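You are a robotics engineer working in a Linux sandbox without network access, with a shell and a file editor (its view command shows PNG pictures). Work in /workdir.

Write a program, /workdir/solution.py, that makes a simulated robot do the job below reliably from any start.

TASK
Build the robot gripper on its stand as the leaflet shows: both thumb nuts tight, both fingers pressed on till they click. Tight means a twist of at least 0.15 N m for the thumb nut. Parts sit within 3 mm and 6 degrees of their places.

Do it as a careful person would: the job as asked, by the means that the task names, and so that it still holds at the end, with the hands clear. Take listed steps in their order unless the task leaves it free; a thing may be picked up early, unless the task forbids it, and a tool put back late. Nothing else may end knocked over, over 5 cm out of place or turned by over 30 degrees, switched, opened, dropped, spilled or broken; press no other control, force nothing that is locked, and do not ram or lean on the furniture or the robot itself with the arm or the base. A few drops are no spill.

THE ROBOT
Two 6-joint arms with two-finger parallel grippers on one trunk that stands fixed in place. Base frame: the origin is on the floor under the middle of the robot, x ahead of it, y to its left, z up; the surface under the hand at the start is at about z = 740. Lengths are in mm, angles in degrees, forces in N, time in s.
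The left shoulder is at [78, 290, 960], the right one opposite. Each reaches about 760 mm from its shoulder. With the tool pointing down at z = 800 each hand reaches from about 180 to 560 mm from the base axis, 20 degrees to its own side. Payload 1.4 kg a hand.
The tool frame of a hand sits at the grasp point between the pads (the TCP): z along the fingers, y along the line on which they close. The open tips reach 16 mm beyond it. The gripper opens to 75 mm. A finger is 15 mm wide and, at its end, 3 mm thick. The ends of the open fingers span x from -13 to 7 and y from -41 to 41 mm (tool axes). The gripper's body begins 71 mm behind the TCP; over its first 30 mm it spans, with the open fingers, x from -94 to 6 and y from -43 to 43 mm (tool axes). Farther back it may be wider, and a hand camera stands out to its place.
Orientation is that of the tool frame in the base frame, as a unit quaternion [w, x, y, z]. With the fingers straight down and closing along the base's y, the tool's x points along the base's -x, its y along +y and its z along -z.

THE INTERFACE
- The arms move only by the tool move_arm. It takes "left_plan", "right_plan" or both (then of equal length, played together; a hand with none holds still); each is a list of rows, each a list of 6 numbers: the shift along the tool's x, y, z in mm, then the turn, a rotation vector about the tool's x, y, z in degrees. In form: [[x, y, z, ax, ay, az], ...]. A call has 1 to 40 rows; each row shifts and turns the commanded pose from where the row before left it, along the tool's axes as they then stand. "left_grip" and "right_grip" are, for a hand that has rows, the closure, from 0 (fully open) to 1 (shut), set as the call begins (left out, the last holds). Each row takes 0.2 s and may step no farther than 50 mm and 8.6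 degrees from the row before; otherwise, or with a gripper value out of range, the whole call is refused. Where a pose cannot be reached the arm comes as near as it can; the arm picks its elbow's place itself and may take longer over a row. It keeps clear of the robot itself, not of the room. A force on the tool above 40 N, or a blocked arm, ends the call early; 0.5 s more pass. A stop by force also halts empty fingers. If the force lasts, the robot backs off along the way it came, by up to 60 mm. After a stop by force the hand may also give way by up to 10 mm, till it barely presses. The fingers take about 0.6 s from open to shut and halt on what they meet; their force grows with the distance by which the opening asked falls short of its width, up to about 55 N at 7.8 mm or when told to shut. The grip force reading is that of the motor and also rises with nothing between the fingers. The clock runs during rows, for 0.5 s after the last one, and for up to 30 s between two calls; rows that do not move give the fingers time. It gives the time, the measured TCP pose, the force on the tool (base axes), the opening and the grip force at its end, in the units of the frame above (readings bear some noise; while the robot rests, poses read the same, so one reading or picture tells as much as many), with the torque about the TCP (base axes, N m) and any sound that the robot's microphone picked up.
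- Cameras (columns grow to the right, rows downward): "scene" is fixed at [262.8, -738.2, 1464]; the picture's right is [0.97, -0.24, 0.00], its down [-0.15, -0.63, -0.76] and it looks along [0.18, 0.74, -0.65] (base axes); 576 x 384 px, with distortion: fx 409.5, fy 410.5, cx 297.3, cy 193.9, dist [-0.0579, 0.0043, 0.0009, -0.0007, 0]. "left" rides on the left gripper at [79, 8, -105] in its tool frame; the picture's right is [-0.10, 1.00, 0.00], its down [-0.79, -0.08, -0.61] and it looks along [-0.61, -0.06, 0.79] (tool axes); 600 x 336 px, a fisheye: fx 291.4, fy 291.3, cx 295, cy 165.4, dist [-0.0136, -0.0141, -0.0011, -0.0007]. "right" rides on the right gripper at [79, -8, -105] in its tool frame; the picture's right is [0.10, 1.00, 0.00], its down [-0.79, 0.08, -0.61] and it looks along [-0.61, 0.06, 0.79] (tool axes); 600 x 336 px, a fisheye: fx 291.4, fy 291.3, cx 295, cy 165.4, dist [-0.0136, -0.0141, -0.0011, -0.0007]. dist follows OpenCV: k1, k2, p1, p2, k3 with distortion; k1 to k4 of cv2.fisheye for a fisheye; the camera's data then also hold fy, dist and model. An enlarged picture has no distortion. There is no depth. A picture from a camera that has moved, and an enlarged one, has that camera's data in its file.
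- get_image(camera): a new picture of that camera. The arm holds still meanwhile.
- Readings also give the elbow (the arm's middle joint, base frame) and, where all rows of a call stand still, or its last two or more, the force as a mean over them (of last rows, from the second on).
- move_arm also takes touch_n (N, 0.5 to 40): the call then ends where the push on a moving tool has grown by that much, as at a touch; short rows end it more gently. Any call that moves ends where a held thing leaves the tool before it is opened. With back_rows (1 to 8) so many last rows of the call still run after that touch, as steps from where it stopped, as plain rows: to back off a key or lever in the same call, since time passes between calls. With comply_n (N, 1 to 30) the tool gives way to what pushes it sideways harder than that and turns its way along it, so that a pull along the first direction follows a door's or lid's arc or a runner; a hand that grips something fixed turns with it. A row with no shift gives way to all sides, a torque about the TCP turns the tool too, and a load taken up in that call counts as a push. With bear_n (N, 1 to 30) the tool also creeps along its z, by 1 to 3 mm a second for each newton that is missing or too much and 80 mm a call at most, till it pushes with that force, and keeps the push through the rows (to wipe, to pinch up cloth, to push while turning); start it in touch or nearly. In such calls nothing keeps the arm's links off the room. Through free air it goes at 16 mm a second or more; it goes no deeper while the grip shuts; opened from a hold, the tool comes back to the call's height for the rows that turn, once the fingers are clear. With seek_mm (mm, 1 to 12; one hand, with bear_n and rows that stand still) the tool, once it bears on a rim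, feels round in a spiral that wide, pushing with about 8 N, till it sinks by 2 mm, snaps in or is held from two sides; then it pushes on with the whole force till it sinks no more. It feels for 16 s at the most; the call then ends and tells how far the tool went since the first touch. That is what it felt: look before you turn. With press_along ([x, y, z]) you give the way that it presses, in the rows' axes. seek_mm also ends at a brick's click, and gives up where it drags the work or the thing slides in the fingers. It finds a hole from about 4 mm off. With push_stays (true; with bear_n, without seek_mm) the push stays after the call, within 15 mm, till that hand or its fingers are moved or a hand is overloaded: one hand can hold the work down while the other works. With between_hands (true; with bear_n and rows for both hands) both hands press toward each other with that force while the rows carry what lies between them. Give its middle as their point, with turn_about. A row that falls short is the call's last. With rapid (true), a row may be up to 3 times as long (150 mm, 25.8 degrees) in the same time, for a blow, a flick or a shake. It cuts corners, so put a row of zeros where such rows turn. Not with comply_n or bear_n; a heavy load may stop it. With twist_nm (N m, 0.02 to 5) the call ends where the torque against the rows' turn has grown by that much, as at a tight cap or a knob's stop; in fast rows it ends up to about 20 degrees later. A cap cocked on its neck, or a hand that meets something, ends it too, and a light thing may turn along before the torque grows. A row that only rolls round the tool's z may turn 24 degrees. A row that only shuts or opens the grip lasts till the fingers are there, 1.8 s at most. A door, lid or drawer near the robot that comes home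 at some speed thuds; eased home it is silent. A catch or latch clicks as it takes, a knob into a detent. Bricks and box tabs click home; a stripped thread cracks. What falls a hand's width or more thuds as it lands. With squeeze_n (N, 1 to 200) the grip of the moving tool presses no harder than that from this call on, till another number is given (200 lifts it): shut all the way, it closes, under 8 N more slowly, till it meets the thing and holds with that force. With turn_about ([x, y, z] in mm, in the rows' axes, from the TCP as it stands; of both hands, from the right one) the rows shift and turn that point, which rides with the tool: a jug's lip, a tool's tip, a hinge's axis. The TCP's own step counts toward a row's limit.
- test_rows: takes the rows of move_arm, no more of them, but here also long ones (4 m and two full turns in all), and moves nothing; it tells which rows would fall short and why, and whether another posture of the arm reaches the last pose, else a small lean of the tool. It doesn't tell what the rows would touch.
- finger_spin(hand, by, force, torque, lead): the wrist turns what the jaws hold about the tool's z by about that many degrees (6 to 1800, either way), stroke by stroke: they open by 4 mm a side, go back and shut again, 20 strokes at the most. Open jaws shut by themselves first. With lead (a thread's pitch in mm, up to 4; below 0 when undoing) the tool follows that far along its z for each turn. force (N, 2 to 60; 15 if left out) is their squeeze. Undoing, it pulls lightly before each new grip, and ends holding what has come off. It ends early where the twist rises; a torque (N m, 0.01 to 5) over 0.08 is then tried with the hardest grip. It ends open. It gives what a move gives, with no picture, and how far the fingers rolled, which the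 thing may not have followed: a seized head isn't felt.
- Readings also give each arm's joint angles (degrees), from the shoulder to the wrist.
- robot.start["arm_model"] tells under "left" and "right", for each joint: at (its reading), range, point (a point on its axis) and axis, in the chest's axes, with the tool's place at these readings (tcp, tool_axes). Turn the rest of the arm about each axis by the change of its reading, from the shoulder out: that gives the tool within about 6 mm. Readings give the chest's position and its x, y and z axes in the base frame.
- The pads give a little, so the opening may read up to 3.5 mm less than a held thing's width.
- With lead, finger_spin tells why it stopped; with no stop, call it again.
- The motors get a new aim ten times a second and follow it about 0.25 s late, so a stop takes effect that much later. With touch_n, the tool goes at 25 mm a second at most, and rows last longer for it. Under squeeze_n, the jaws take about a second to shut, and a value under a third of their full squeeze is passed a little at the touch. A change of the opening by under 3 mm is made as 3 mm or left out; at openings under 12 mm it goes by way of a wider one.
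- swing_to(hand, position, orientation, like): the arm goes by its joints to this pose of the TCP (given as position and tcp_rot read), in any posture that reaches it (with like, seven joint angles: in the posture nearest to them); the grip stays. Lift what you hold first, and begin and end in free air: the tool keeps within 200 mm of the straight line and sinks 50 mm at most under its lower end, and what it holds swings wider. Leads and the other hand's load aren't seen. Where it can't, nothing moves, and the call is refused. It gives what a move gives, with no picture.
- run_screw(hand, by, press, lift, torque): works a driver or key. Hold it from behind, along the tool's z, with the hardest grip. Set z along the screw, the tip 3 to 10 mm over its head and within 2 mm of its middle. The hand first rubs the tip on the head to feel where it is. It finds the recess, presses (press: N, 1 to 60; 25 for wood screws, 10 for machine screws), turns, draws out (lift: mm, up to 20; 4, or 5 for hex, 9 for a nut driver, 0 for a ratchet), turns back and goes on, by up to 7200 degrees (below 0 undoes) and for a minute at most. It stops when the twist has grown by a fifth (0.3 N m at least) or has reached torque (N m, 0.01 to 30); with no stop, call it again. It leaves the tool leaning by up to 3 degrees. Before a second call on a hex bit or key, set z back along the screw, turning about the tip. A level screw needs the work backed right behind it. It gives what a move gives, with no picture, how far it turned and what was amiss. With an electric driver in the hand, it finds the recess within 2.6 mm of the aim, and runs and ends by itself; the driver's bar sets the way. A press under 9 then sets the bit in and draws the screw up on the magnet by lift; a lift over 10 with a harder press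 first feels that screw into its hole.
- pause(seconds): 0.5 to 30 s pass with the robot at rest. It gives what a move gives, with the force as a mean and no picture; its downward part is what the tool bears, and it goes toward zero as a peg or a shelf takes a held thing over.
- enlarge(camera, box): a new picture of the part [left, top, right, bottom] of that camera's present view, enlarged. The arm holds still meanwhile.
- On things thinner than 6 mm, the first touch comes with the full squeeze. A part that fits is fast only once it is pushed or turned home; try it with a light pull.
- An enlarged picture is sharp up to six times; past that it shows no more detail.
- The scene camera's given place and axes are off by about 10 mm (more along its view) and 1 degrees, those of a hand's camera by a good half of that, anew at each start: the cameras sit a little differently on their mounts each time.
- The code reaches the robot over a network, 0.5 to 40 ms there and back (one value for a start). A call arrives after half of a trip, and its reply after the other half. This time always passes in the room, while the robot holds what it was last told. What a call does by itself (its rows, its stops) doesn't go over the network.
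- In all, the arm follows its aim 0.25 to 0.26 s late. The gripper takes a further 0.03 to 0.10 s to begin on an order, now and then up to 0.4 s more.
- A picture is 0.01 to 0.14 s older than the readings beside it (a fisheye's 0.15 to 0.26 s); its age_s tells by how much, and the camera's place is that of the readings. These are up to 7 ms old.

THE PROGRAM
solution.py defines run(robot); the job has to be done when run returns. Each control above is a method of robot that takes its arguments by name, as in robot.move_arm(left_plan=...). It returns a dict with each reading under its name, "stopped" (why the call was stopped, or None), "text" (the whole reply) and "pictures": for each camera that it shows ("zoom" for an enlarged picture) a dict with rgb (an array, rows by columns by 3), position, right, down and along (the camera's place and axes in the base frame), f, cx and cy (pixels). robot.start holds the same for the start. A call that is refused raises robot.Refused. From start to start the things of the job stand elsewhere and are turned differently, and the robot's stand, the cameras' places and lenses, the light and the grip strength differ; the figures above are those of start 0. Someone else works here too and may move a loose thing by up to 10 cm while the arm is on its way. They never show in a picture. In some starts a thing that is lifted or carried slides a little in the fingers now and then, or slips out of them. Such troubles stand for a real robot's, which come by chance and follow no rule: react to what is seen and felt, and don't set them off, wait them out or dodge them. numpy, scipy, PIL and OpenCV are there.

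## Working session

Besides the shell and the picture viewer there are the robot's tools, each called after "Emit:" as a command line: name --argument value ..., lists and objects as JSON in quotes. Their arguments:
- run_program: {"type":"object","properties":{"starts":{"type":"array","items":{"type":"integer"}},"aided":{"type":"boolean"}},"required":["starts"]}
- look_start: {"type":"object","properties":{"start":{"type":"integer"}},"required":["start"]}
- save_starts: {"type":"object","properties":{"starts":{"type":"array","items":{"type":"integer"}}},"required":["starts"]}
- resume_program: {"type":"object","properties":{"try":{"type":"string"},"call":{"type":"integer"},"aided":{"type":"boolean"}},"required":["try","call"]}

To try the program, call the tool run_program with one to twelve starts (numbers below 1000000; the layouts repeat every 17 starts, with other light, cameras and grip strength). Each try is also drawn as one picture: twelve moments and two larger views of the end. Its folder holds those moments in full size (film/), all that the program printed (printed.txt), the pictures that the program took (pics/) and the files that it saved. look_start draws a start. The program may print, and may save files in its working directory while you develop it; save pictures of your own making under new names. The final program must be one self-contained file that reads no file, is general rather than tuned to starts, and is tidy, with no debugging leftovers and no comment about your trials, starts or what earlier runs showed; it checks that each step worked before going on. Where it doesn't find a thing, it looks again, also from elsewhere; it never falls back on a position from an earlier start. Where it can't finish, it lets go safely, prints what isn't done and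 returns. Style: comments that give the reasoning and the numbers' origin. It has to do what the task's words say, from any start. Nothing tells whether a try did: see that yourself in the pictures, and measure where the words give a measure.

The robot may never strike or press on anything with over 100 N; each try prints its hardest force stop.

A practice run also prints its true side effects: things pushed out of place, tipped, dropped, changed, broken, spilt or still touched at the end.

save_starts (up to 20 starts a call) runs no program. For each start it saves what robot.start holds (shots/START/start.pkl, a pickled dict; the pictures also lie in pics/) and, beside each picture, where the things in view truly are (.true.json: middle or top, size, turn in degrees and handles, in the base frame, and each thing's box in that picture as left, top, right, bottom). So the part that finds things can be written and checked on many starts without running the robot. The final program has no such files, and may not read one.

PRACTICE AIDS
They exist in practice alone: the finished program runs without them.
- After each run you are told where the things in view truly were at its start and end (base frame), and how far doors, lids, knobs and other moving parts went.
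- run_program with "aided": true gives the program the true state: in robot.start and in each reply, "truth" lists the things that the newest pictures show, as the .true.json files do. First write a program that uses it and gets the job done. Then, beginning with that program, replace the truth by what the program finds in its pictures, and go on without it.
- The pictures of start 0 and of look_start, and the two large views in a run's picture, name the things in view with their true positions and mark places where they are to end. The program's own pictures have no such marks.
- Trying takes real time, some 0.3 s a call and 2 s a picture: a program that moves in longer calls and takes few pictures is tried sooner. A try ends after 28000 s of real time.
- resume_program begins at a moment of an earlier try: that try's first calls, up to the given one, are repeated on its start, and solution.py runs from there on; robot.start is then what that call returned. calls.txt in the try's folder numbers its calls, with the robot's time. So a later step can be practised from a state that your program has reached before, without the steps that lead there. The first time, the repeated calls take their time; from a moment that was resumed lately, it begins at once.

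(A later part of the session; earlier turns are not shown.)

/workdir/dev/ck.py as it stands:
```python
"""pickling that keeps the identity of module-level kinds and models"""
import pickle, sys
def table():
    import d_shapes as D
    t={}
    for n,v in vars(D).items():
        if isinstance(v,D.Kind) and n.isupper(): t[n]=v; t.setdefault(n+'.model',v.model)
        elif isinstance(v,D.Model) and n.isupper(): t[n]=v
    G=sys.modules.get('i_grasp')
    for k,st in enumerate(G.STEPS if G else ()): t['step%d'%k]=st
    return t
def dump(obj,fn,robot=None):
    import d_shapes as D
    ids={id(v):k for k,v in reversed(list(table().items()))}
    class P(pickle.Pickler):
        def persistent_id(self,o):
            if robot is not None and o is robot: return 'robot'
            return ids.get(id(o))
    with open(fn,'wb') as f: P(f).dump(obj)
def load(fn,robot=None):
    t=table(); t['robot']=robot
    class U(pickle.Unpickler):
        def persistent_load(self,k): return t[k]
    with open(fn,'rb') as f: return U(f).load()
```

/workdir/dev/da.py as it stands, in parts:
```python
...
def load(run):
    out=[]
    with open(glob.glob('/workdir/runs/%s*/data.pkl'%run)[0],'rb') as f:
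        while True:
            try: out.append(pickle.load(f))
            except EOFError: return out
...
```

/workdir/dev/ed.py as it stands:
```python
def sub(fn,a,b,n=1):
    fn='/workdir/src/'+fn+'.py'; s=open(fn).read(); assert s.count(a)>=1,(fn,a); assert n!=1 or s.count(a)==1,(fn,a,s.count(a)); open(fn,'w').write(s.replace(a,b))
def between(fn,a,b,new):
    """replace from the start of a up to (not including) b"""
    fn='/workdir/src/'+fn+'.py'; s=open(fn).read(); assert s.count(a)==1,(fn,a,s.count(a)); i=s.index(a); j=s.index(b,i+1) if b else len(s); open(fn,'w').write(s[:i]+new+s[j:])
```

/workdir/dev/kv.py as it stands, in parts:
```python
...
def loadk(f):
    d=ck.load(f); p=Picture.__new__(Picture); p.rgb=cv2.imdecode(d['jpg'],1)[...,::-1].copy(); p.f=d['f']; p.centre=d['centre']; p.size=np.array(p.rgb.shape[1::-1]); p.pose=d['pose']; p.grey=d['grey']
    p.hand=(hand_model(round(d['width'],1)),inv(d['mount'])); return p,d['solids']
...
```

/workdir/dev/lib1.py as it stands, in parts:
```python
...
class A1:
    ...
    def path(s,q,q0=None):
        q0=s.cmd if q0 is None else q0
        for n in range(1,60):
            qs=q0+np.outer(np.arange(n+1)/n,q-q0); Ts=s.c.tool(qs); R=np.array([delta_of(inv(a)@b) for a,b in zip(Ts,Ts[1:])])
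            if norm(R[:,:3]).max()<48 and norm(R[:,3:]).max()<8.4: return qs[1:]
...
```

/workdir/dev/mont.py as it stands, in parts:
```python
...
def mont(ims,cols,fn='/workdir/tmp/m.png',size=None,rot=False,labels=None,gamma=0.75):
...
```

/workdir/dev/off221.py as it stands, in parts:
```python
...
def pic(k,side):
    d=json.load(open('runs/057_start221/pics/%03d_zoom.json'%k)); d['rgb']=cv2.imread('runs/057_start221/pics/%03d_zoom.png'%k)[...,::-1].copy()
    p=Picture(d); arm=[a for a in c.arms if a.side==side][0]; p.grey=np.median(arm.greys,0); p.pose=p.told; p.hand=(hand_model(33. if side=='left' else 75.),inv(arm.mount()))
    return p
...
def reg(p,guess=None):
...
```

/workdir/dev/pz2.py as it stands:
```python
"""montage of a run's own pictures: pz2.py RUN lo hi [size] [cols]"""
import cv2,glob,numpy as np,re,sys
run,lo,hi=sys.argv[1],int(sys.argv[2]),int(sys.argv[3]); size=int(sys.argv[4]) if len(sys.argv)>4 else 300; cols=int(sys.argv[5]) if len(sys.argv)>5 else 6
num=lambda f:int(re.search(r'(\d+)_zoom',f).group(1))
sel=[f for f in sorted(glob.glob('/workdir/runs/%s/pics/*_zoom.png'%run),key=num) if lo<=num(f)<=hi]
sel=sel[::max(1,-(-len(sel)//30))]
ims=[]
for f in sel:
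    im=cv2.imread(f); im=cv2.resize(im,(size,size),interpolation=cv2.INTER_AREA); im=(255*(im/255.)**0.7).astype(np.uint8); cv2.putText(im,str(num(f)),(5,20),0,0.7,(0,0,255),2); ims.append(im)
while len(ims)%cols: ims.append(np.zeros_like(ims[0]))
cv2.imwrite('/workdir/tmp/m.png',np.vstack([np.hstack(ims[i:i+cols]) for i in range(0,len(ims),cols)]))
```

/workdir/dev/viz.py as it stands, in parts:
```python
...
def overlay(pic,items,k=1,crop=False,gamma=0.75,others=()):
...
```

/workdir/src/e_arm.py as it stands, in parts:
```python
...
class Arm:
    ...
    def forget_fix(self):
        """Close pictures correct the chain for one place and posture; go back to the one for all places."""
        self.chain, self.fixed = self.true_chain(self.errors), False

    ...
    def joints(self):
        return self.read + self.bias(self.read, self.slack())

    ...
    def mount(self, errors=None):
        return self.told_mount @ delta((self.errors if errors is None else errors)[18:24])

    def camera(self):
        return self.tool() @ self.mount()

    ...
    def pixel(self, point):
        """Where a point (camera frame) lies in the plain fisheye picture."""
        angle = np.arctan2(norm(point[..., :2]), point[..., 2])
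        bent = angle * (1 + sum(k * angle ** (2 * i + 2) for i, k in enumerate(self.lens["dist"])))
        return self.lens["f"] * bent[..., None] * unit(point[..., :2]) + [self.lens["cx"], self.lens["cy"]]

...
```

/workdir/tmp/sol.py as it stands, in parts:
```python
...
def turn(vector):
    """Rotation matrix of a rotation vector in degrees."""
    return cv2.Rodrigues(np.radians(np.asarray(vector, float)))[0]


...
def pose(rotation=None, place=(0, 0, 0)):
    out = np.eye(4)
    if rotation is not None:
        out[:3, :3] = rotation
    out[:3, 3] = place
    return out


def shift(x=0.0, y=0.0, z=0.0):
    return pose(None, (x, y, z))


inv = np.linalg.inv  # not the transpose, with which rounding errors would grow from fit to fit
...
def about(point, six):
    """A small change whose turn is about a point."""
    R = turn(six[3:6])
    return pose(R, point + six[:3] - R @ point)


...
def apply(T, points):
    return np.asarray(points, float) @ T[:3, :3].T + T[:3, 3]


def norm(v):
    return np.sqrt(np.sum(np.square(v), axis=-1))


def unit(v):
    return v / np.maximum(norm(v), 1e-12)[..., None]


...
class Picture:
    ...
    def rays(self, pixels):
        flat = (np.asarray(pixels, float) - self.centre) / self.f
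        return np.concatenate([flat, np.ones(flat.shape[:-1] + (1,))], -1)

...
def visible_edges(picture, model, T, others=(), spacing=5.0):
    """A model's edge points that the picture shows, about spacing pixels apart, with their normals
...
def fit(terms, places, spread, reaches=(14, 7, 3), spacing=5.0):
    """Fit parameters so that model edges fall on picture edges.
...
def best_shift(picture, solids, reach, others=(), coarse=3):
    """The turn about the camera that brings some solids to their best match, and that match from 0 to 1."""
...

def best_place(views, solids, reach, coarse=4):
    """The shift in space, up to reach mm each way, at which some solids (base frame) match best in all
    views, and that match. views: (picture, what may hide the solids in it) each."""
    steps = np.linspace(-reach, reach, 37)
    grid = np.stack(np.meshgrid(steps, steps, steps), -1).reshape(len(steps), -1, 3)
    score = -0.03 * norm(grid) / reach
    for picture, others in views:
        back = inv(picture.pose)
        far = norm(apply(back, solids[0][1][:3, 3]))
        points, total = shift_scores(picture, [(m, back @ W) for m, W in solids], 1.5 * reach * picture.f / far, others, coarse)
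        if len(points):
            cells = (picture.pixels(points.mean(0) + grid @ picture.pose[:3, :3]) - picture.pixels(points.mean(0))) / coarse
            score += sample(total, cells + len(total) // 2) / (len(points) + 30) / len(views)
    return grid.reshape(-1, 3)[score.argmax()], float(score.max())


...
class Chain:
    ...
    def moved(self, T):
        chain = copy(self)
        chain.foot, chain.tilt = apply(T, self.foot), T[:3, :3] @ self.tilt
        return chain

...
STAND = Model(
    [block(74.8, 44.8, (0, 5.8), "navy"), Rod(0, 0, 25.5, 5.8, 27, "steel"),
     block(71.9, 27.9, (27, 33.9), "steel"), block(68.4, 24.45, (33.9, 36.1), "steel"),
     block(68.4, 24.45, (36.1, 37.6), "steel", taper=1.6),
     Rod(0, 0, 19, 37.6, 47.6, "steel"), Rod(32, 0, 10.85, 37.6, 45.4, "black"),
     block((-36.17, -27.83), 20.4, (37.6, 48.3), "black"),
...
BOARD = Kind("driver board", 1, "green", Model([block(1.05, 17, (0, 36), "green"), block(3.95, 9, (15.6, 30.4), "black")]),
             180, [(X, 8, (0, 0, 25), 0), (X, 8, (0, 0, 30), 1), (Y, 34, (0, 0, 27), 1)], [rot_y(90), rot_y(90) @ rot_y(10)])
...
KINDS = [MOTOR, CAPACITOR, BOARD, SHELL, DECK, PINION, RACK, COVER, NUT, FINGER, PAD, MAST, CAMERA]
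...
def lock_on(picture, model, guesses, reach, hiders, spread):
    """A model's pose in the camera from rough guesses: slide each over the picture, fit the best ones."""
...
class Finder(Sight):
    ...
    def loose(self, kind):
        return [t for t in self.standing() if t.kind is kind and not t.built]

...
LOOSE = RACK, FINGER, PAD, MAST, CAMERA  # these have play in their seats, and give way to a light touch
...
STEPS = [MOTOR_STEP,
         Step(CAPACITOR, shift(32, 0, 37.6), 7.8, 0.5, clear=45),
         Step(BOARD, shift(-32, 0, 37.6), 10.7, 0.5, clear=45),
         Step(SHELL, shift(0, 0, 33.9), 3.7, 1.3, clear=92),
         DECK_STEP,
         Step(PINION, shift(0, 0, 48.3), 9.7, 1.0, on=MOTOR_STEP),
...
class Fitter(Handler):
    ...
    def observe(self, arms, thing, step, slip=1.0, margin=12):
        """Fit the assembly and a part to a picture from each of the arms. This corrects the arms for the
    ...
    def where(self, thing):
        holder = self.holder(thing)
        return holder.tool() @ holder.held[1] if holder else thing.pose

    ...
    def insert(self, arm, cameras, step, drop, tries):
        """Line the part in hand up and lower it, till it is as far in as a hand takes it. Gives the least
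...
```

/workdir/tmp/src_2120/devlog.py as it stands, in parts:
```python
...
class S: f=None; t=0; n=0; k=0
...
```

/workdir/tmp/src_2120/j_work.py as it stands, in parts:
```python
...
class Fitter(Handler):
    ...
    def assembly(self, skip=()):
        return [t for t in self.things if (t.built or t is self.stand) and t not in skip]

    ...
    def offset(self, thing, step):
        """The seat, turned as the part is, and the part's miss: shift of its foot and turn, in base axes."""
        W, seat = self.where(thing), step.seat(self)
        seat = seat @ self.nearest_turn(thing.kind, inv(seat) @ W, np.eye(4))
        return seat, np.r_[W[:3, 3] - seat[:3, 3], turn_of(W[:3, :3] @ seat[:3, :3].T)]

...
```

```bash
cd /workdir && sed -n 186,226p runs/057_start221/calls.txt | tr '\n' ';'; ls runs/057_start221/pics | sed -n 1,400p | grep -v json | tr '\n' ' ' | tail -c 1200; python dev/off221.py; cat tmp/move1.txt
```

```text
186 271.2 s move_arm;187 272.1 s move_arm;188 272.1 s enlarge;189 272.1 s enlarge;190 273.4 s move_arm;191 274.5 s move_arm;192 276.1 s move_arm;193 276.1 s enlarge;194 276.1 s enlarge;195 279.4 s move_arm;196 279.4 s enlarge;197 281.9 s move_arm;198 281.9 s enlarge;199 281.9 s enlarge;200 284.3 s move_arm;201 284.3 s enlarge;202 287.7 s move_arm;203 287.8 s enlarge;204 287.8 s enlarge;205 290.3 s move_arm;206 290.3 s enlarge;207 293.1 s move_arm;208 293.1 s enlarge;209 293.2 s enlarge;210 296.3 s move_arm;211 296.4 s enlarge;212 298.8 s move_arm;213 298.8 s enlarge;214 301.3 s move_arm;215 301.3 s enlarge;216 305.1 s move_arm;217 307.4 s move_arm;218 307.4 s enlarge;219 309.9 s move_arm;220 310.0 s enlarge;221 312.6 s move_arm;222 312.7 s enlarge;223 314.9 s move_arm;224 315.0 s enlarge;225 317.2 s move_arm;226 317.3 s enlarge;png 261_zoom.png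 263_zoom.png 265_zoom.png 268_zoom.png 270_zoom.png 272_zoom.png 274_zoom.png 276_zoom.png 278_zoom.png 281_zoom.png 283_zoom.png 285_zoom.png 287_zoom.png 289_zoom.png 291_zoom.png 293_zoom.png 296_zoom.png 298_zoom.png 300_zoom.png 302_zoom.png 304_zoom.png 306_zoom.png 308_zoom.png 310_zoom.png 312_zoom.png 315_zoom.png 317_zoom.png 319_zoom.png 321_zoom.png 323_zoom.png 325_zoom.png 328_zoom.png 331_zoom.png 333_zoom.png 335_zoom.png 337_zoom.png 340_zoom.png 342_zoom.png 344_zoom.png 347_zoom.png 349_zoom.png 351_zoom.png 353_zoom.png 355_zoom.png 357_zoom.png 359_zoom.png 361_zoom.png 363_zoom.png 366_zoom.png 368_zoom.png 370_zoom.png 372_zoom.png 374_zoom.png 376_zoom.png 378_zoom.png 380_zoom.png 382_zoom.png 385_zoom.png 387_zoom.png 389_zoom.png 391_zoom.png 393_zoom.png 395_zoom.png 397_zoom.png 399_zoom.png 401_zoom.png 403_zoom.png 405_zoom.png 408_zoom.png 410_zoom.png 412_zoom.png 414_zoom.png 416_zoom.png 418_zoom.png 420_zoom.png 422_zoom.png 424_zoom.png 426_zoom.png 428_zoom.png 431_zoom.png 433_zoom.png 435_zoom.png 437_zoom.png 439_zoom.png 441_zoom.png 443_zoom.png 445_zoom.png 447_zoom.png 449_zoom.png 451_zoom.png 453_zoom.png 456_zoom.png 195 0.54 0.63 board [0.59 0.41] [183, 201] [-5.48 -6.02 54.86] [ 1.57 -0.69 -0.49] in camera [ -1.25 -27.06 140.15] fix [  1.96  -5.86 -11.88] [-7.74  2.56  1.95]
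201 0.54 0.60 board [0.51 0.29] [205, 202] [ 2.93 -4.3  18.05] [-2.39 -0.24  0.21] in camera [ -1.27 -26.21 140.66] fix [  3.74  -3.72 -12.04] [-6.31  4.2   1.67]
208 0.56 0.62 board [0.48 0.31] [206, 205] [ 6.78 -2.41 20.79] [-1.72 -0.95 -0.02] in camera [ -1.33 -26.17 140.67] fix [  3.22  -4.12 -12.56] [-6.35  3.89  1.73]
213 0.55 0.58 board [0.58 0.26] [210, 191] [ 4.86 -2.23 13.95] [ 2.81 -1.82  1.66] in camera [ -1.19 -27.42 140.13] fix [  4.48  -3.84 -10.04] [-6.32  4.12  1.77]
218 0.54 0.56 board [0.53 0.22] [199, 179] [ 6.71 -4.68 11.21] [-0.04 -0.83 -0.22] in camera [ -1.34 -26.4  141.01] fix [  2.6   -3.73 -13.03] [-6.26  4.19  1.68]
```

```bash
cd /workdir && cat > dev/rep221.py <<'EOF'
import sys; sys.path[:0]=['/workdir/src','/workdir/dev']
from off221 import *
import devlog,io,copy as cp,time
def stage(a,b,errs=(np.zeros(6),np.zeros(6))):
    n,c=ck.load('runs/058_start221/ck_2.pkl')
    A,B=pic(a,'left'),pic(b,'right'); reg(A); reg(B); truth=[A.pose,B.pose]
    seat=STEPS[2].seat(c); thing=c.loose(BOARD)[0]
    for arm,p,w,e in zip(c.arms,(A,B),(33.,75.),errs):
        arm.read=arm.told.joints(p.told@inv(arm.told_mount)); arm.aim=arm.read.copy(); arm.width=w; arm.forget_fix()
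        arm.chain=arm.chain.moved(about(seat[:3,3],e))
        def picture(centre,radius,arm=arm,p=p):
            p.arm=arm; p.pose=arm.camera(); return p
        arm.picture=picture
    W=pose(turn(np.array([1.57,-0.69,-0.49]))@seat[:3,:3],seat[:3,3]+[-5.48,-6.02,54.86])
    left=c.arms[0]; left.held=thing,left.mount()@inv(truth[0])@W; left.span=34
    return c,thing,truth,W
def miss(c,truth):
    p=STEPS[2].seat(c)[:3,3]
    return [(apply(a.camera()@inv(T),p)-p).round(1) for a,T in zip(c.arms,truth)]
if __name__=='__main__':
    c,thing,truth,W=stage(195,196); print('before',miss(c,truth))
    devlog.S.f=io.StringIO(); c.observe(c.arms,thing,STEPS[2],1.5); print(devlog.S.f.getvalue()); print('after',miss(c,truth),(c.where(thing)-W)[:3,3])
    rng=np.random.default_rng(0)
    for k in range(int(sys.argv[1])):
        errs=[np.r_[rng.normal(0,5,3),rng.normal(0,0.4,3)] for _ in range(2)]
        c,thing,truth,W=stage(195,196,errs); b=miss(c,truth); devlog.S.f=io.StringIO(); t0=time.time(); c.observe(c.arms,thing,STEPS[2],1.5)
        print(b,'->',miss(c,truth),(c.where(thing)-W)[:3,3].round(1),round(time.time()-t0,1),flush=True)
        if '-v' in sys.argv: print(devlog.S.f.getvalue())
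EOF
cat src/devlog.py; OMP_NUM_THREADS=1 python dev/rep221.py 10; cat tmp/move1.txt
```

```text
import numpy as np, pickle, os
np.set_printoptions(precision=2,suppress=True,linewidth=200)
class S: f=None; t=0; n=0; k=0
def fmt(x):
    if isinstance(x,(float,np.floating)): return '%.2f'%x
    if isinstance(x,(list,tuple)): return '['+' '.join(fmt(v) for v in x)+']'
    return str(x)
def LOG(*a):
    if S.f: print('%4d %6.1f'%(S.n,S.t),*[fmt(x) for x in a],file=S.f,flush=True)
def KEEP(name,picture,solids):
    """store a picture with its fitted models for later viewing"""
    if not S.f: return
    import cv2, ck
    S.k+=1; os.makedirs('k',exist_ok=True)
    d=dict(jpg=cv2.imencode('.jpg',picture.rgb[...,::-1],[1,95])[1],f=picture.f,centre=picture.centre,pose=picture.pose,grey=picture.grey,width=picture.arm.width,mount=picture.arm.mount(),solids=solids)
    ck.dump(d,'k/%04d_%d_%s.pkl'%(S.n,S.k,name.replace(' ','_')))
def DATA(name,**k):
    if S.f: pickle.dump((name,S.n,S.t,k),open('data.pkl','ab'))
before [array([ 2. ,  0.9, -1.3]), array([ 0.9,  1.3, -0.5])]
   0    0.0   observe 7.4 [driv:151/0.61 stand:1136/0.62 moto:69/0.87 driv:102/0.64 stand:803/0.69 capa:80/0.70 moto:187/0.55] [ 0.   0.  -0.1  0.1  0.1  0.1] [-0.4 -0.4  0. ]

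after [array([-0., -0.,  0.]), array([-0.3, -0.2,  0.1])] [-0.06  0.14  0.06]
[array([2.6, 0.3, 2. ]), array([ 7.4,  6. , -4. ])] -> [array([-0.,  0.,  0.]), array([-0.1, -0. ,  0. ])] [-0.   0.2  0. ] 0.2
[array([-9.7, -0.2, -7.5]), array([ 3. ,  6.5, -1.1])] -> [array([-0., -0.,  0.]), array([ 0.2,  0.2, -0.1])] [-0.   0.2 -0.1] 0.3
[array([ 6.5,  1.4, -5. ]), array([-4.1,  0.2, -1.3])] -> [array([-0., -0., -0.]), array([-0.5, -0.3,  0.2])] [-0.   0.1  0.1] 0.2
[array([-1.3,  0.3,  2.7]), array([7.6, 5.2, 0.8])] -> [array([-0. ,  0. ,  0.1]), array([-0.1,  0.1, -0. ])] [-0.1 -0.   0. ] 0.2
[array([11. ,  7.5,  0.5]), array([-5.5,  3.2,  1.7])] -> [array([-0. ,  0. ,  0.1]), array([-0.4, -0.2,  0.2])] [-0.   0.1  0.1] 0.2
[array([-0.2, -4.9,  7.4]), array([8.8, 7.9, 2.7])] -> [array([-0. ,  0. ,  0.1]), array([-0.1,  0. , -0. ])] [-0.  0.  0.] 0.3
[array([ 7. , -2.2,  7.9]), array([ 1.2, 11.3,  0.4])] -> [array([-0. ,  0. ,  0.1]), array([-0.1, -0. ,  0.1])] [-0.1  0.1  0. ] 0.2
[array([-4.4,  4.1,  1.7]), array([-0.5,  9.1, -2.7])] -> [array([-0. ,  0. ,  0.1]), array([-0.3, -0.1,  0.1])] [-0.  0.  0.] 0.2
[array([ 2.8, -2. , -8. ]), array([ 0.1, -4.1,  3.9])] -> [array([-0. , -0.1, -0.1]), array([-0.7, -0.4,  0.3])] [-0.   0.1  0.1] 0.3
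[array([-9.3,  2.9, -4.2]), array([ 4.4, -2.5,  6.6])] -> [array([-0. ,  0. ,  0.1]), array([-0.5, -0.2,  0.1])] [-0. -0.  0.] 0.2
054_start170 total 67 19
054_start171 total 58 19
```

```bash
cd /workdir && cat > dev/rep221b.py <<'EOF'
import sys; sys.path[:0]=['/workdir/src','/workdir/dev']
from rep221 import *
c,thing,truth,W=stage(195,196); devlog.S.f=sys.stdout
import j_work; j_work.KEEP=lambda *a:0
c.observe(c.arms,thing,STEPS[2],1.5); print(c.offset(thing,STEPS[2])[1])
ims=[]
for a,b in ((201,202),(208,209),(213,214),(218,219)):
    ps=pic(a,'left'),pic(b,'right')
    for arm,p in zip(c.arms,ps):
        arm.read=arm.told.joints(p.told@inv(arm.told_mount)); arm.aim=arm.read.copy()
        def picture(centre,radius,arm=arm,p=p):
            p.arm=arm; p.pose=arm.camera(); return p
        arm.picture=picture
    print(a,'before',c.offset(thing,STEPS[2])[1], c.arms[0].read.round(2), 'box centre', apply(inv(ps[1].told),c.where(thing)[:3,3]).round(), ps[0].f,ps[1].f)
    c.observe(c.arms,thing,STEPS[2]); print(a,'after',c.offset(thing,STEPS[2])[1])
    for p in ps: ims.append(overlay(p,[(BOARD.model,inv(p.pose)@c.where(thing))]+[(t.model,inv(p.pose)@t.pose) for t in c.assembly()],0.7,gamma=0.8))
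mont(ims,4)
EOF
OMP_NUM_THREADS=1 python dev/rep221b.py; cat tmp/move1.txt
```

```text
   0    0.0   observe 7.4 [driv:151/0.61 stand:1136/0.62 moto:69/0.87 driv:102/0.64 stand:803/0.69 capa:80/0.70 moto:187/0.55] [ 0.   0.  -0.1  0.1  0.1  0.1] [-0.4 -0.4  0. ]
[-5.54 -5.88 54.92  1.66 -0.68 -0.6 ]
201 before [ 1.33 -5.22 18.07 -0.27 -0.59 -0.08] [ 29.08  62.74  41.64  65.04  72.69 -57.4 ] box centre [ 14. -77. 324.] 845.2 1602.7
   0    0.0   observe 6.1 [driv:164/0.51 stand:1195/0.66 moto:101/0.35 driv:81/0.56 stand:1174/0.67 capa:85/0.63 moto:211/0.40] [-0.   0.  -0.4  0.1 -2.2 -0.2] [-0.5 -0.3 -0. ]
201 after [ 2.94 -4.25 18.1  -2.4  -0.35  0.26]
208 before [ 7.43 -1.87 21.23 -1.79 -1.43  0.16] [ 29.02  62.6   41.2   65.05  73.72 -57.71] box centre [ 11. -74. 331.] 808.3 1608.7
   0    0.0   observe 5.2 [driv:169/0.46 stand:1208/0.69 moto:82/0.30 driv:104/0.50 stand:1145/0.69 capa:100/0.59 moto:212/0.40] [-0.   0.1 -0.   0.3 -0.   0. ] [-0.5 -0.3  0. ]
208 after [ 6.82 -2.36 20.86 -1.81 -1.12  0.04]
213 before [ 3.49 -3.35 12.16 -0.62 -0.79  0.14] [ 29.66  63.41  41.53  64.64  74.7  -57.11] box centre [ 16. -82. 328.] 886.7 1596.8
   0    0.0   observe 5.2 [driv:179/0.52 stand:1116/0.68 moto:123/0.36 driv:69/0.46 stand:1158/0.66 capa:83/0.65 moto:210/0.36] [-0.2 -0.1  0.4 -0.   0.3  0.5] [-0.5 -0.2 -0. ]
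213 after [ 4.64 -3.55 14.31 -0.47 -1.07 -0.28]
218 before [ 8.61 -4.63 14.12 -0.67 -1.3   0.01] [ 29.53  64.59  39.29  65.34  74.67 -56.93] box centre [ 11. -82. 331.] 852.9 1598.8
   0    0.0   observe 4.3 [driv:185/0.47 stand:1140/0.67 moto:115/0.30 driv:86/0.36 stand:1200/0.63 capa:95/0.59 moto:210/0.36] [-0.2  0.   0.2  0.1  0.4  0. ] [-0.6 -0.3 -0. ]
   0    0.0   resought 5.5/4.8 [driv:166/0.53 stand:1122/0.69 moto:116/0.28 driv:80/0.40 stand:1158/0.65 capa:95/0.59 moto:213/0.37] [ 0.   0.  -0.1  0.1 -0.  -0. ] [-0.6 -0.3 -0. ]
218 after [ 6.74 -4.64 11.23 -0.08 -0.9  -0.09]
054_start170 total 67 19
054_start171 total 58 19
```

View /workdir/tmp/m.png

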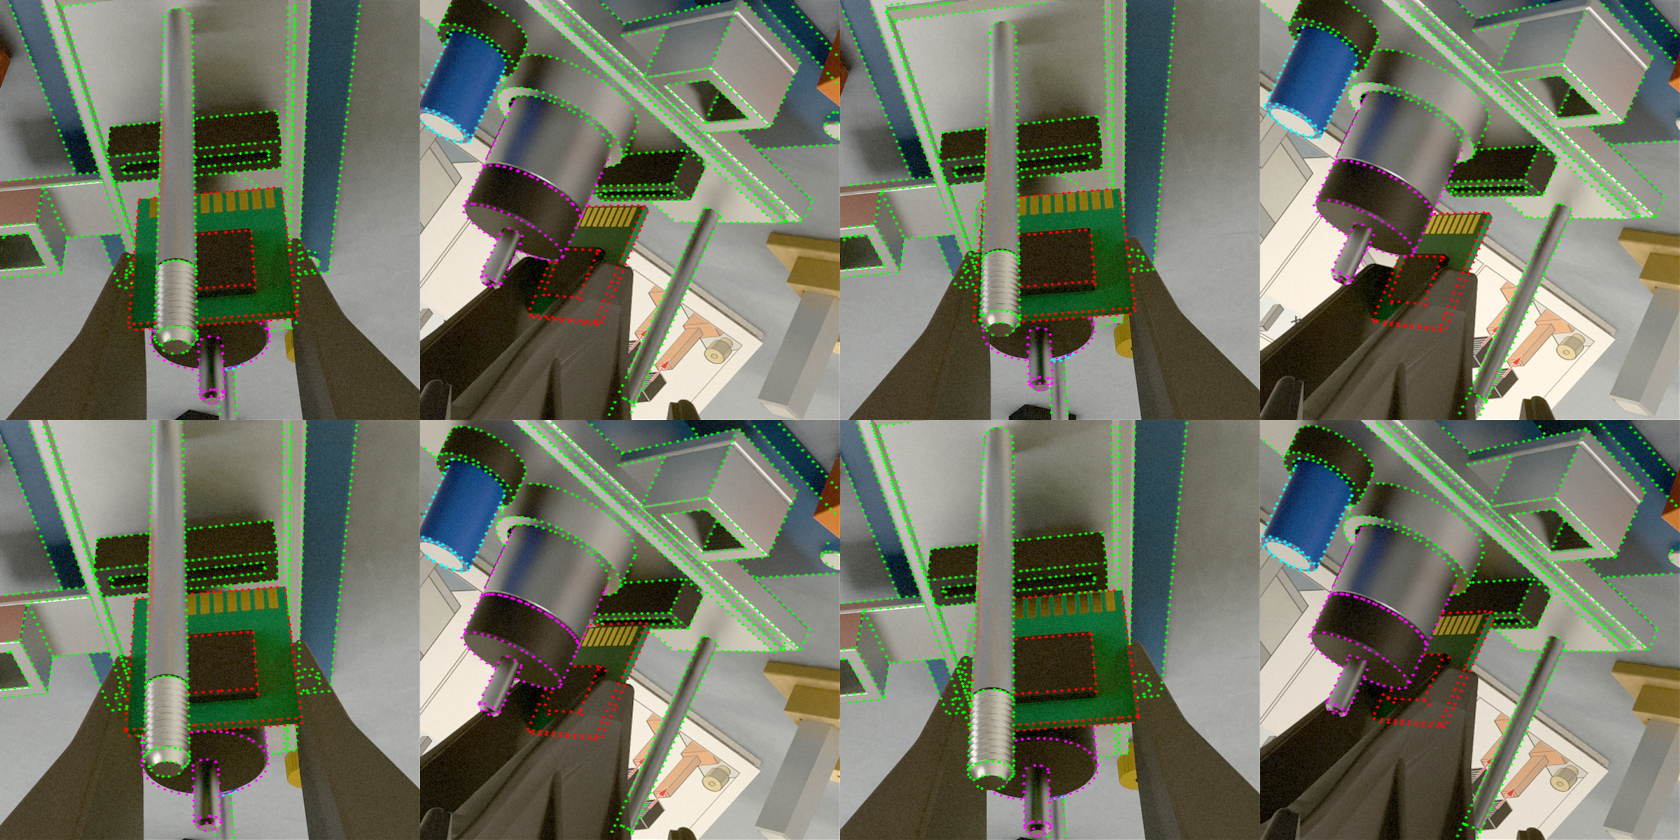

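```bash
cd /workdir && cat > dev/rep221c.py <<'EOF'
import sys; sys.path[:0]=['/workdir/src','/workdir/dev']
from rep221 import *
import j_work; j_work.KEEP=lambda *a:0
c,thing,truth,W=stage(195,196)
for a,b in ((195,196),(201,202),(208,209),(213,214),(218,219)):
    ps=pic(a,'left'),pic(b,'right')
    for arm,p in zip(c.arms,ps):
        arm.read=arm.told.joints(p.told@inv(arm.told_mount)); arm.aim=arm.read.copy()
        def picture(centre,radius,arm=arm,p=p):
            seen=apply(inv(arm.camera()),centre); size=np.array(arm.lens["rgb"].shape[1::-1])
            half = np.clip(arm.lens["f"] * np.arctan(radius / norm(seen)), 50, size[1] / 2)
            corners=arm.pixel(p.rays([[0,p.size[1]/2],[p.size[0],p.size[1]/2],[p.size[0]/2,0],[p.size[0]/2,p.size[1]]]))
            real=arm.pixel(p.rays(p.size/2))
            print(a,arm.side,'replay middle',arm.pixel(seen).round(1),'half',half.round(1),'real',real.round(1),corners.round().tolist(),'mm/px',round(norm(seen)/291,2))
            p.arm=arm; p.pose=arm.camera(); return p
        arm.picture=picture
    c.observe(c.arms,thing,STEPS[2])
EOF
OMP_NUM_THREADS=1 python dev/rep221c.py; cat tmp/move1.txt; python dev/pz2.py 057_start221 176 226 330 5
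```

```text
195 left replay middle [291.9  88. ] half 117.3 real [285.1 109.4] [[149.0, 114.0], [426.0, 113.0], [286.0, -15.0], [285.0, 258.0]] mm/px 0.51
195 right replay middle [298.3 115.6] half 55.1 real [296.2 116.2] [[235.0, 117.0], [357.0, 117.0], [296.0, 58.0], [296.0, 179.0]] mm/px 1.13
201 left replay middle [291.2 112.6] half 101.4 real [292.6 118.4] [[195.0, 120.0], [391.0, 120.0], [293.0, 27.0], [293.0, 221.0]] mm/px 0.46
201 right replay middle [302.6 102.1] half 50.0 real [306.8  95.9] [[254.0, 96.0], [359.0, 97.0], [306.0, 47.0], [307.0, 149.0]] mm/px 1.16
208 left replay middle [286.8 117.7] half 104.4 real [292.  118.4] [[190.0, 121.0], [395.0, 120.0], [292.0, 23.0], [292.0, 225.0]] mm/px 0.47
208 right replay middle [299.7 103.2] half 50.0 real [303.6  97. ] [[251.0, 97.0], [356.0, 98.0], [303.0, 48.0], [304.0, 150.0]] mm/px 1.17
213 left replay middle [290.8 121.8] half 98.8 real [292.6 127.5] [[198.0, 129.0], [387.0, 129.0], [293.0, 38.0], [293.0, 225.0]] mm/px 0.46
213 right replay middle [302.3 100. ] half 50.0 real [306.8  93.8] [[254.0, 94.0], [359.0, 95.0], [306.0, 45.0], [307.0, 147.0]] mm/px 1.17
218 left replay middle [285.2 119.3] half 103.3 real [292.7 126.6] [[195.0, 128.0], [391.0, 128.0], [293.0, 34.0], [293.0, 228.0]] mm/px 0.46
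218 right replay middle [300.3 100.8] half 50.0 real [304.7  93.9] [[252.0, 94.0], [357.0, 95.0], [304.0, 45.0], [305.0, 147.0]] mm/px 1.18
054_start170 total 67 19
054_start171 total 58 19
051_start121 total 61 22
054_start173 total 66 18
```

View /workdir/tmp/m.png

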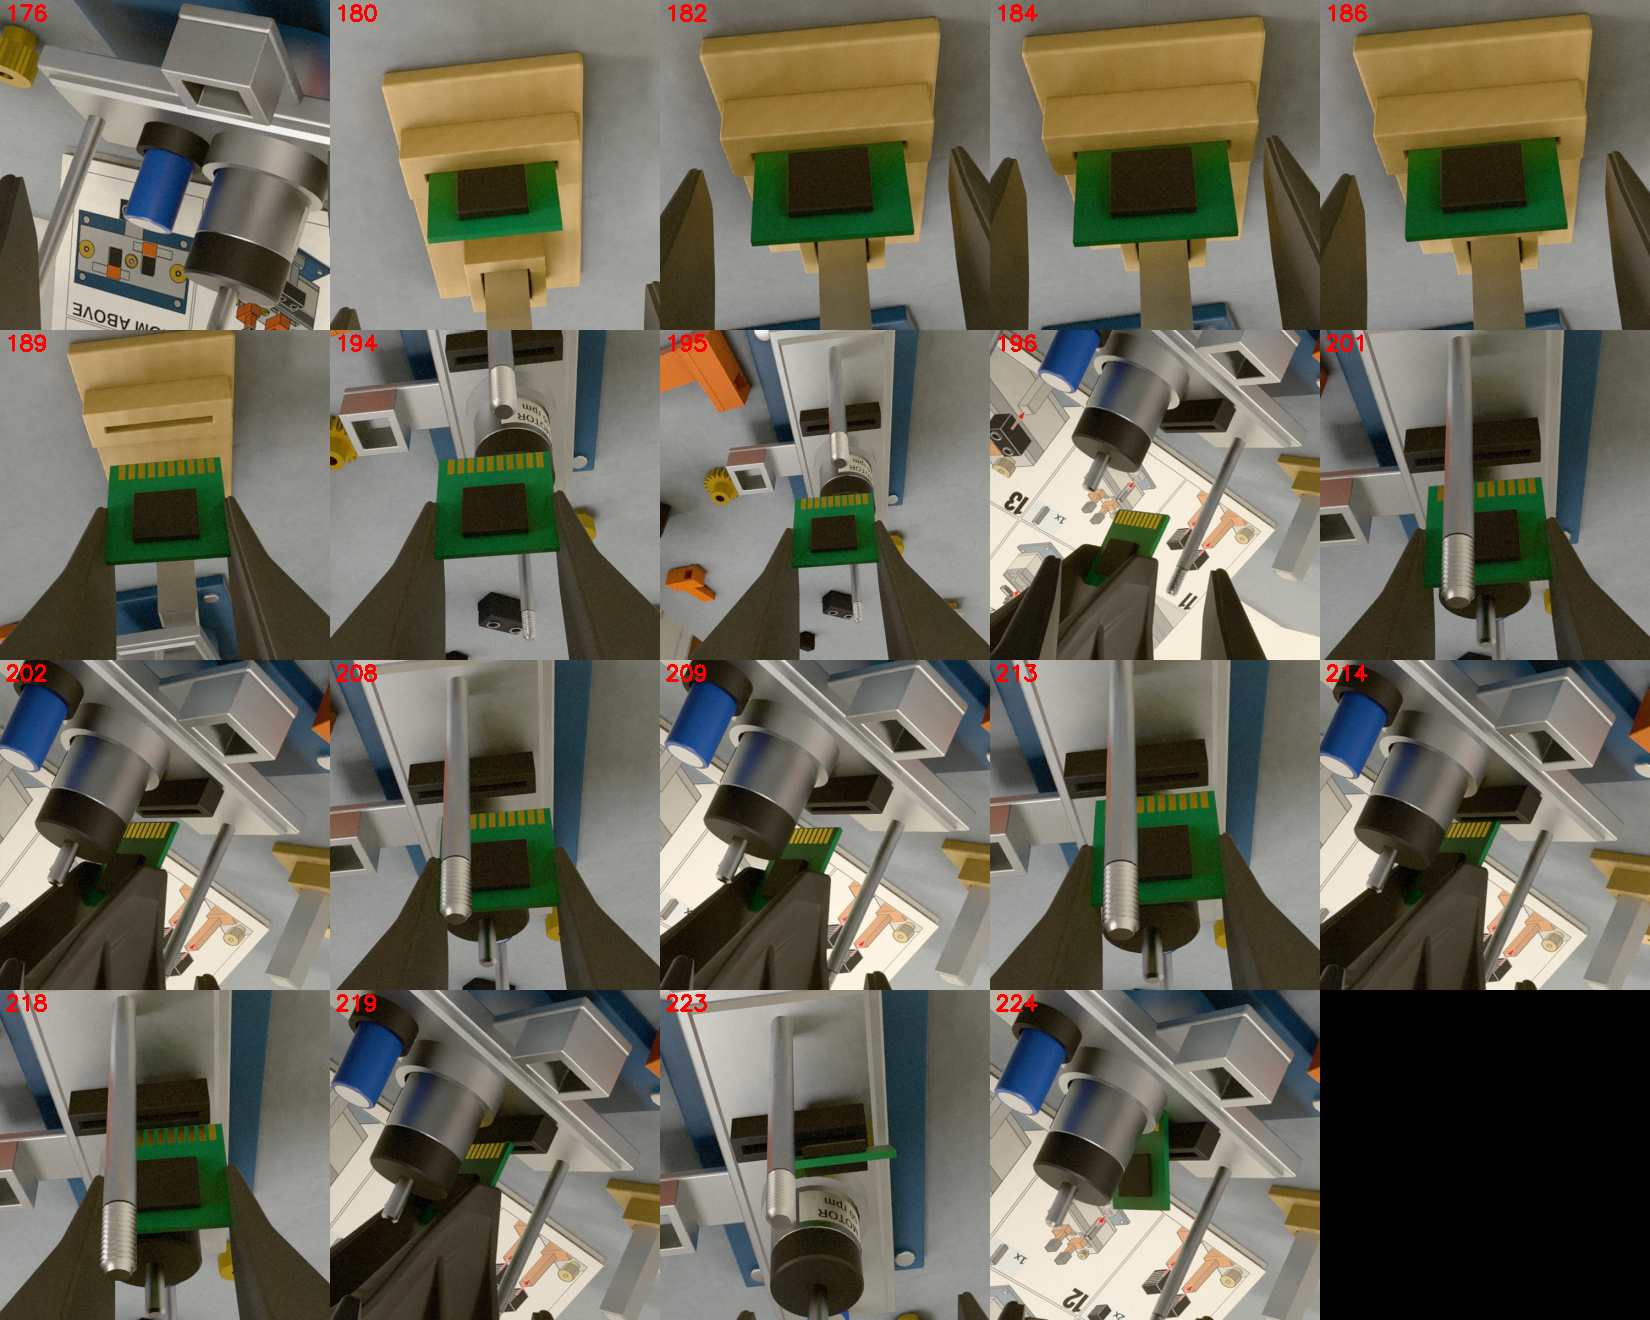

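```bash
cd /workdir && cat > dev/rep221d.py <<'EOF'
import sys; sys.path[:0]=['/workdir/src','/workdir/dev']
from rep221 import *
import j_work; j_work.KEEP=lambda *a:0
import rep221
rng=np.random.default_rng(1); bad=0
c0,thing,truth,W=stage(195,196); c=c0; G=c.arms[0].held[1]; poses0={t:t.pose for t in c.things}
for k in range(int(sys.argv[1])):
    for t,P in poses0.items(): t.pose=P
    c.arms[0].held=thing,G
    for arm,s in zip(c.arms,(float(sys.argv[2]),3)):
        arm.forget_fix(); arm.chain=arm.chain.moved(about(W[:3,3],np.r_[rng.normal(0,s,3),rng.normal(0,0.4,3)]))
    b=miss(c,truth); devlog.S.f=io.StringIO(); t0=time.time(); c.observe(c.arms,thing,STEPS[2],1.5)
    e=(c.where(thing)-W)[:3,3]
    if norm(e)>1: bad+=1; print(b,'->',miss(c,truth),e.round(1),round(time.time()-t0,1),devlog.S.f.getvalue()[13:125],flush=True)
print('bad',bad)
EOF
OMP_NUM_THREADS=1 python dev/rep221d.py 120 5.5; cat tmp/move1.txt
```

```text
[array([-13. ,  -9.6,  -2.2]), array([ 7. , -1.2, -1.5])] -> [array([-1.8, -6.1, -9.3]), array([-0.2,  0. , -0. ])] [-1.  -4.2 -6.8] 0.3  observe 4.3 [driv:159/0.56 stand:1090/0.40 moto:73/0.07 driv:108/0.27 stand:795/0.69 capa:78/0.71 moto:184/0.72
[array([  9.4,  -7.3, -14.9]), array([-2.7,  2.9, -3. ])] -> [array([ 1.2, -5.7, -9. ]), array([-0.4, -0.2,  0.2])] [ 1.7 -7.1 -9.2] 0.3  observe 5.4 [driv:149/0.64 stand:1103/0.27 moto:50/0.12 driv:85/0.11 stand:814/0.68 capa:82/0.67 moto:187/0.69]
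[array([  5. ,   9.9, -13.7]), array([-3. , -0. ,  0.1])] -> [array([-1.8,  5.3, -9.8]), array([-0.6, -0.4,  0.2])] [-1.7  4.8 -9.6] 0.3  observe 5.2 [driv:150/0.63 stand:1251/0.27 driv:109/0.10 stand:803/0.68 capa:81/0.69 moto:184/0.72] [-0.   0.  
[array([ -6. , -10.2,  -8.4]), array([ 1.2, -1.7,  1.3])] -> [array([-1.8, -5.9, -9.5]), array([-0.5, -0.2,  0.1])] [-0.8 -5.6 -8. ] 0.3  observe 4.4 [driv:160/0.56 stand:1100/0.46 moto:69/0.08 driv:77/0.17 stand:820/0.68 capa:80/0.72 moto:185/0.72]
[array([ -3.7,   1.2, -18.2]), array([-3.6,  0.3, -2.1])] -> [array([-1.8, -3.9, -9.8]), array([-0.4, -0.2,  0.2])] [-1.1 -3.4 -8.6] 0.3  observe 4.9 [driv:155/0.60 stand:1154/0.41 moto:51/0.10 driv:78/0.29 stand:822/0.68 capa:81/0.69 moto:182/0.71]
[array([-11.4,  12.7,  -7.3]), array([-0.8,  1.8, -3.9])] -> [array([-1.8,  9.3, -9.5]), array([-0.3, -0.1,  0. ])] [-0.3 11.7 -5.2] 0.3  observe 2.6 [driv:157/0.42 stand:1221/0.26 driv:93/0.18 stand:758/0.69 capa:81/0.69 moto:187/0.72] [ 2.4  0.  -
[array([16. ,  0.5, -1.5]), array([1.4, 4.3, 1.5])] -> [array([12.5, -0.7, -0.9]), array([-0.2, -0.1,  0.1])] [12.3 -0.4  0.1] 0.3  observe 4.8 [driv:155/0.59 stand:1133/0.24 moto:54/0.01 driv:92/0.22 stand:795/0.69 capa:80/0.70 moto:187/0.69]
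[array([-7.7, -8.6, 10.5]), array([-0.9, -4.3, -3.1])] -> [array([-0. , -5.9,  0.1]), array([-0.4, -0.3,  0.2])] [-0.1 -0.   4.8] 0.3  observe 2.3 [driv:174/0.38 stand:1040/0.44 moto:92/0.20 driv:107/0.30 stand:818/0.68 capa:82/0.69 moto:185/0.70
[array([ -6.3, -11.9,   3.6]), array([ 1.3, -1.4,  4.7])] -> [array([-0. , -5.5,  0.2]), array([-0.3, -0.2,  0.1])] [ 0.3 -5.4  2.2] 0.3  observe 4.6 [driv:159/0.58 stand:1050/0.45 moto:90/0.24 driv:87/0.23 stand:824/0.68 capa:80/0.68 moto:183/0.69]
[array([ 6.8, -6.2, -4.7]), array([-4.7,  5.1, -3. ])] -> [array([-0. , -0.1, -0.1]), array([-0.4, -0.3,  0.2])] [ 0.4 -0.9  0.2] 0.2  observe 5.6 [driv:151/0.60 stand:1119/0.62 moto:72/0.86 driv:73/0.48 stand:823/0.68 capa:80/0.67 moto:182/0.56]
bad 10
054_start170 total 67 19
054_start171 total 58 19
051_start121 total 61 22
054_start173 total 66 18
054_start174 total 65 14
058_start226 total 58 20
051_start125 dear finger@[280, -63, 747]/0.92 30.91 [[r [311. -75.] 36 5 1.34] [r [ 336. -308.] 36 5 1.05] [r [ 336. -308.] 16 45 3.51] [r [ 320. -280.] 16 50 2.69] [l [ 320. -280.] 16 40 1.89] [l seat 16 40 3.24]]
051_start125 dear finger@[257, -209, 747]/0.92 31.26 [[r [ 288. -221.] 36 11 1.24] [r [ 336. -308.] 36 15 1.23] [r [ 336. -308.] 16 45 3.51] [r [ 320. -280.] 16 50 2.69] [l [ 320. -280.] 16 40 1.89] [l seat 16 40 3.24]]
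051_start125 dear finger@[260, -39, 747]/0.92 31.16 [[r [291. -50.] 36 11 1.14] [r [ 336. -308.] 36 15 1.23] [r [ 336. -308.] 16 45 3.51] [r [ 320. -280.] 16 50 2.69] [l [ 320. -280.] 16 40 1.89] [l seat 16 40 3.24]]
```

```bash
cd /workdir && cat > tmp/e2.py <<'EOF'
import sys; sys.path.insert(0,'/workdir/dev')
from ed import *
sub('b_fit','''def best_place(views, solids, reach, coarse=4):''','''def lock_on(picture, solids, others, point, depth=0.0, reach=0.0):
    """Move some solids by depth mm along the line of sight to a point, slide them across it by up to reach mm to
    their best match, and fit them there. Gives the share of their edge points that match, and that point's shift."""
    move = shift(*depth * unit(point))
    if reach:
        change, _ = best_shift(picture, [(model, move @ T) for model, T in solids], reach * picture.f / norm(point), others, 4)
        move = shift(*apply(change @ move, point) - point)
    solids = [(model, move @ T) for model, T in solids]
    terms = [(picture, model, [s for s in (*solids, *others) if s[1] is not T]) for model, T in solids]
    result = fit(terms, lambda v: [about(point, v) @ T for _, T in solids], [2.5] * 3 + [0.4] * 3, (16, 8, 3), 10.0)
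    return np.dot(result.counts, result.shares) / (sum(result.counts) + 20), move[:3, 3] + result.values[:3]


def best_place(views, solids, reach, coarse=4):''')
EOF
python tmp/e2.py; ls runs/054_start170/k | wc -l; ls runs/054_start170/k | grep -c observe; cat dev/kv.py | head -30; cat tmp/move1.txt | grep -v dear
```

```text
425
336
"""kv.py run pattern-or-numbers... [size=] [cols=] [raw] -> tmp/m.png of kept pictures with overlays"""
import sys; sys.path[:0]=['/workdir/src','/workdir/dev']
from viz import *
from i_grasp import *
import ck,glob,os
def loadk(f):
    d=ck.load(f); p=Picture.__new__(Picture); p.rgb=cv2.imdecode(d['jpg'],1)[...,::-1].copy(); p.f=d['f']; p.centre=d['centre']; p.size=np.array(p.rgb.shape[1::-1]); p.pose=d['pose']; p.grey=d['grey']
    p.hand=(hand_model(round(d['width'],1)),inv(d['mount'])); return p,d['solids']
if __name__=='__main__':
    o=dict(a.split('=') for a in sys.argv[2:] if '=' in a); run=glob.glob('/workdir/runs/'+sys.argv[1]+'*')[0]
    fs=sorted(glob.glob(run+'/k/*.pkl'),key=lambda f:int(os.path.basename(f).split('_')[1]))
    sel=[]
    for a in sys.argv[2:]:
        if '=' in a: continue
        if a[0].isdigit():
            lo,hi=(a.split('-')*2)[:2]; sel+=[f for f in fs if int(lo)<=int(os.path.basename(f)[:4])<=int(hi)]
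        else: sel+=[f for f in fs if a in os.path.basename(f)]
    size=int(o.get('size',400)); ims=[]
    for f in sel:
        p,solids=loadk(f); k=size/p.size.max()
        ims.append(overlay(p,[] if o.get('raw') else solids,k,gamma=1))
    mont(ims,int(o.get('cols',3)),labels=[os.path.basename(f)[:-4] for f in sel]); print(len(ims))
054_start170 total 67 19
054_start171 total 58 19
051_start121 total 61 22
054_start173 total 66 18
054_start174 total 65 14
058_start226 total 58 20
051_start125 total 51 27
054_start177 total 64 21
054_start178 total 55 15
```

```bash
cd /workdir && cat > dev/locktest.py <<'EOF'
import sys; sys.path[:0]=['/workdir/src','/workdir/dev']
from kv import *
import time
rng=np.random.default_rng(int(sys.argv[1]))
fs=sorted(glob.glob('/workdir/runs/05[148]_start*/k/*observe*.pkl')); rng.shuffle(fs)
known={k.model:k for k in KINDS}; rows=[]
for f in fs[:int(sys.argv[2])]:
    p,solids=loadk(f)
    n=next(i for i,(m,T) in enumerate(solids) if m not in known and m is not STAND)
    steady=[s for s in solids[1:n] if s[0] is STAND or known[s[0]] not in LOOSE]
    others=[s for s in solids if not any(s is t for t in steady)]
    point=apply(solids[0][1],solids[0][0].middle)
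    t0=time.time(); s0,m0=lock_on(p,steady,others,point); t1=time.time()
    cnt=sum(len(visible_edges(p,m,T,[s for s in solids if s[1] is not T],10.)[0]) for m,T in steady)
    e=rng.normal(0,1,3); e*=rng.uniform(8,17)/norm(e)
    off=[(m,shift(*e)@T) for m,T in steady]; t2=time.time()
    s1,m1=lock_on(p,off,others,point+e)
    wide=[lock_on(p,off,others,point+e,d,18) for d in (0,-6,6,-12,12)]; t3=time.time()
    s2,m2=max(wide,key=lambda w:w[0])
    wrong=[w[0] for w in wide+[(s1,m1)] if norm(w[1]+e-m0)>3]
    print(os.path.basename(f)[:-4].split('observe_')[1][:8].ljust(8),'n',cnt,'d',round(norm(point)),'right %.2f %.1f'%(s0,norm(m0)),'off %.2f %.1f'%(s1,norm(m1+e)),'wide %.2f %.1f'%(s2,norm(m2+e)),'wrongmax %.2f'%max(wrong,default=0),'t %.2f %.2f'%(t1-t0,t3-t2),flush=True)
EOF
OMP_NUM_THREADS=1 timeout 500 python dev/locktest.py 0 300 > tmp/lock.txt; python - <<'EOF'
import numpy as np,re
L=open('/workdir/tmp/lock.txt').read().splitlines()
a=np.array([[float(x) for x in re.findall(r'[\d.]+',l[8:])] for l in L])
n,d,s0,m0,s1,e1,s2,e2,wm,t0,t1=a.T
print(len(a),'times',t0.mean(),t1.mean())
print('right share pct',np.percentile(s0,[0,1,5,10,25,50]).round(2),'count',np.percentile(n,[0,1,5,25,50]))
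print('wrong share pct',np.percentile(s1[e1>3],[50,90,99,100]).round(2),(e1>3).mean())
print('recovered',(e2<2).mean(),'false jump',(wm>1.15*s0).mean())
for l,r in zip(L,a):
    if r[7]>2 or r[8]>0.9*r[2]: print(l)
EOF
```

```text
Traceback (most recent call last):
  File "/workdir/dev/locktest.py", line 13, in <module>
    t0=time.time(); s0,m0=lock_on(p,steady,others,point); t1=time.time()
                          ~~~~~~~^^^^^^^^^^^^^^^^^^^^^^^
TypeError: lock_on() missing 2 required positional arguments: 'hiders' and 'spread'
Traceback (most recent call last):
  File "<stdin>", line 4, in <module>
ValueError: not enough values to unpack (expected 11, got 0)
```

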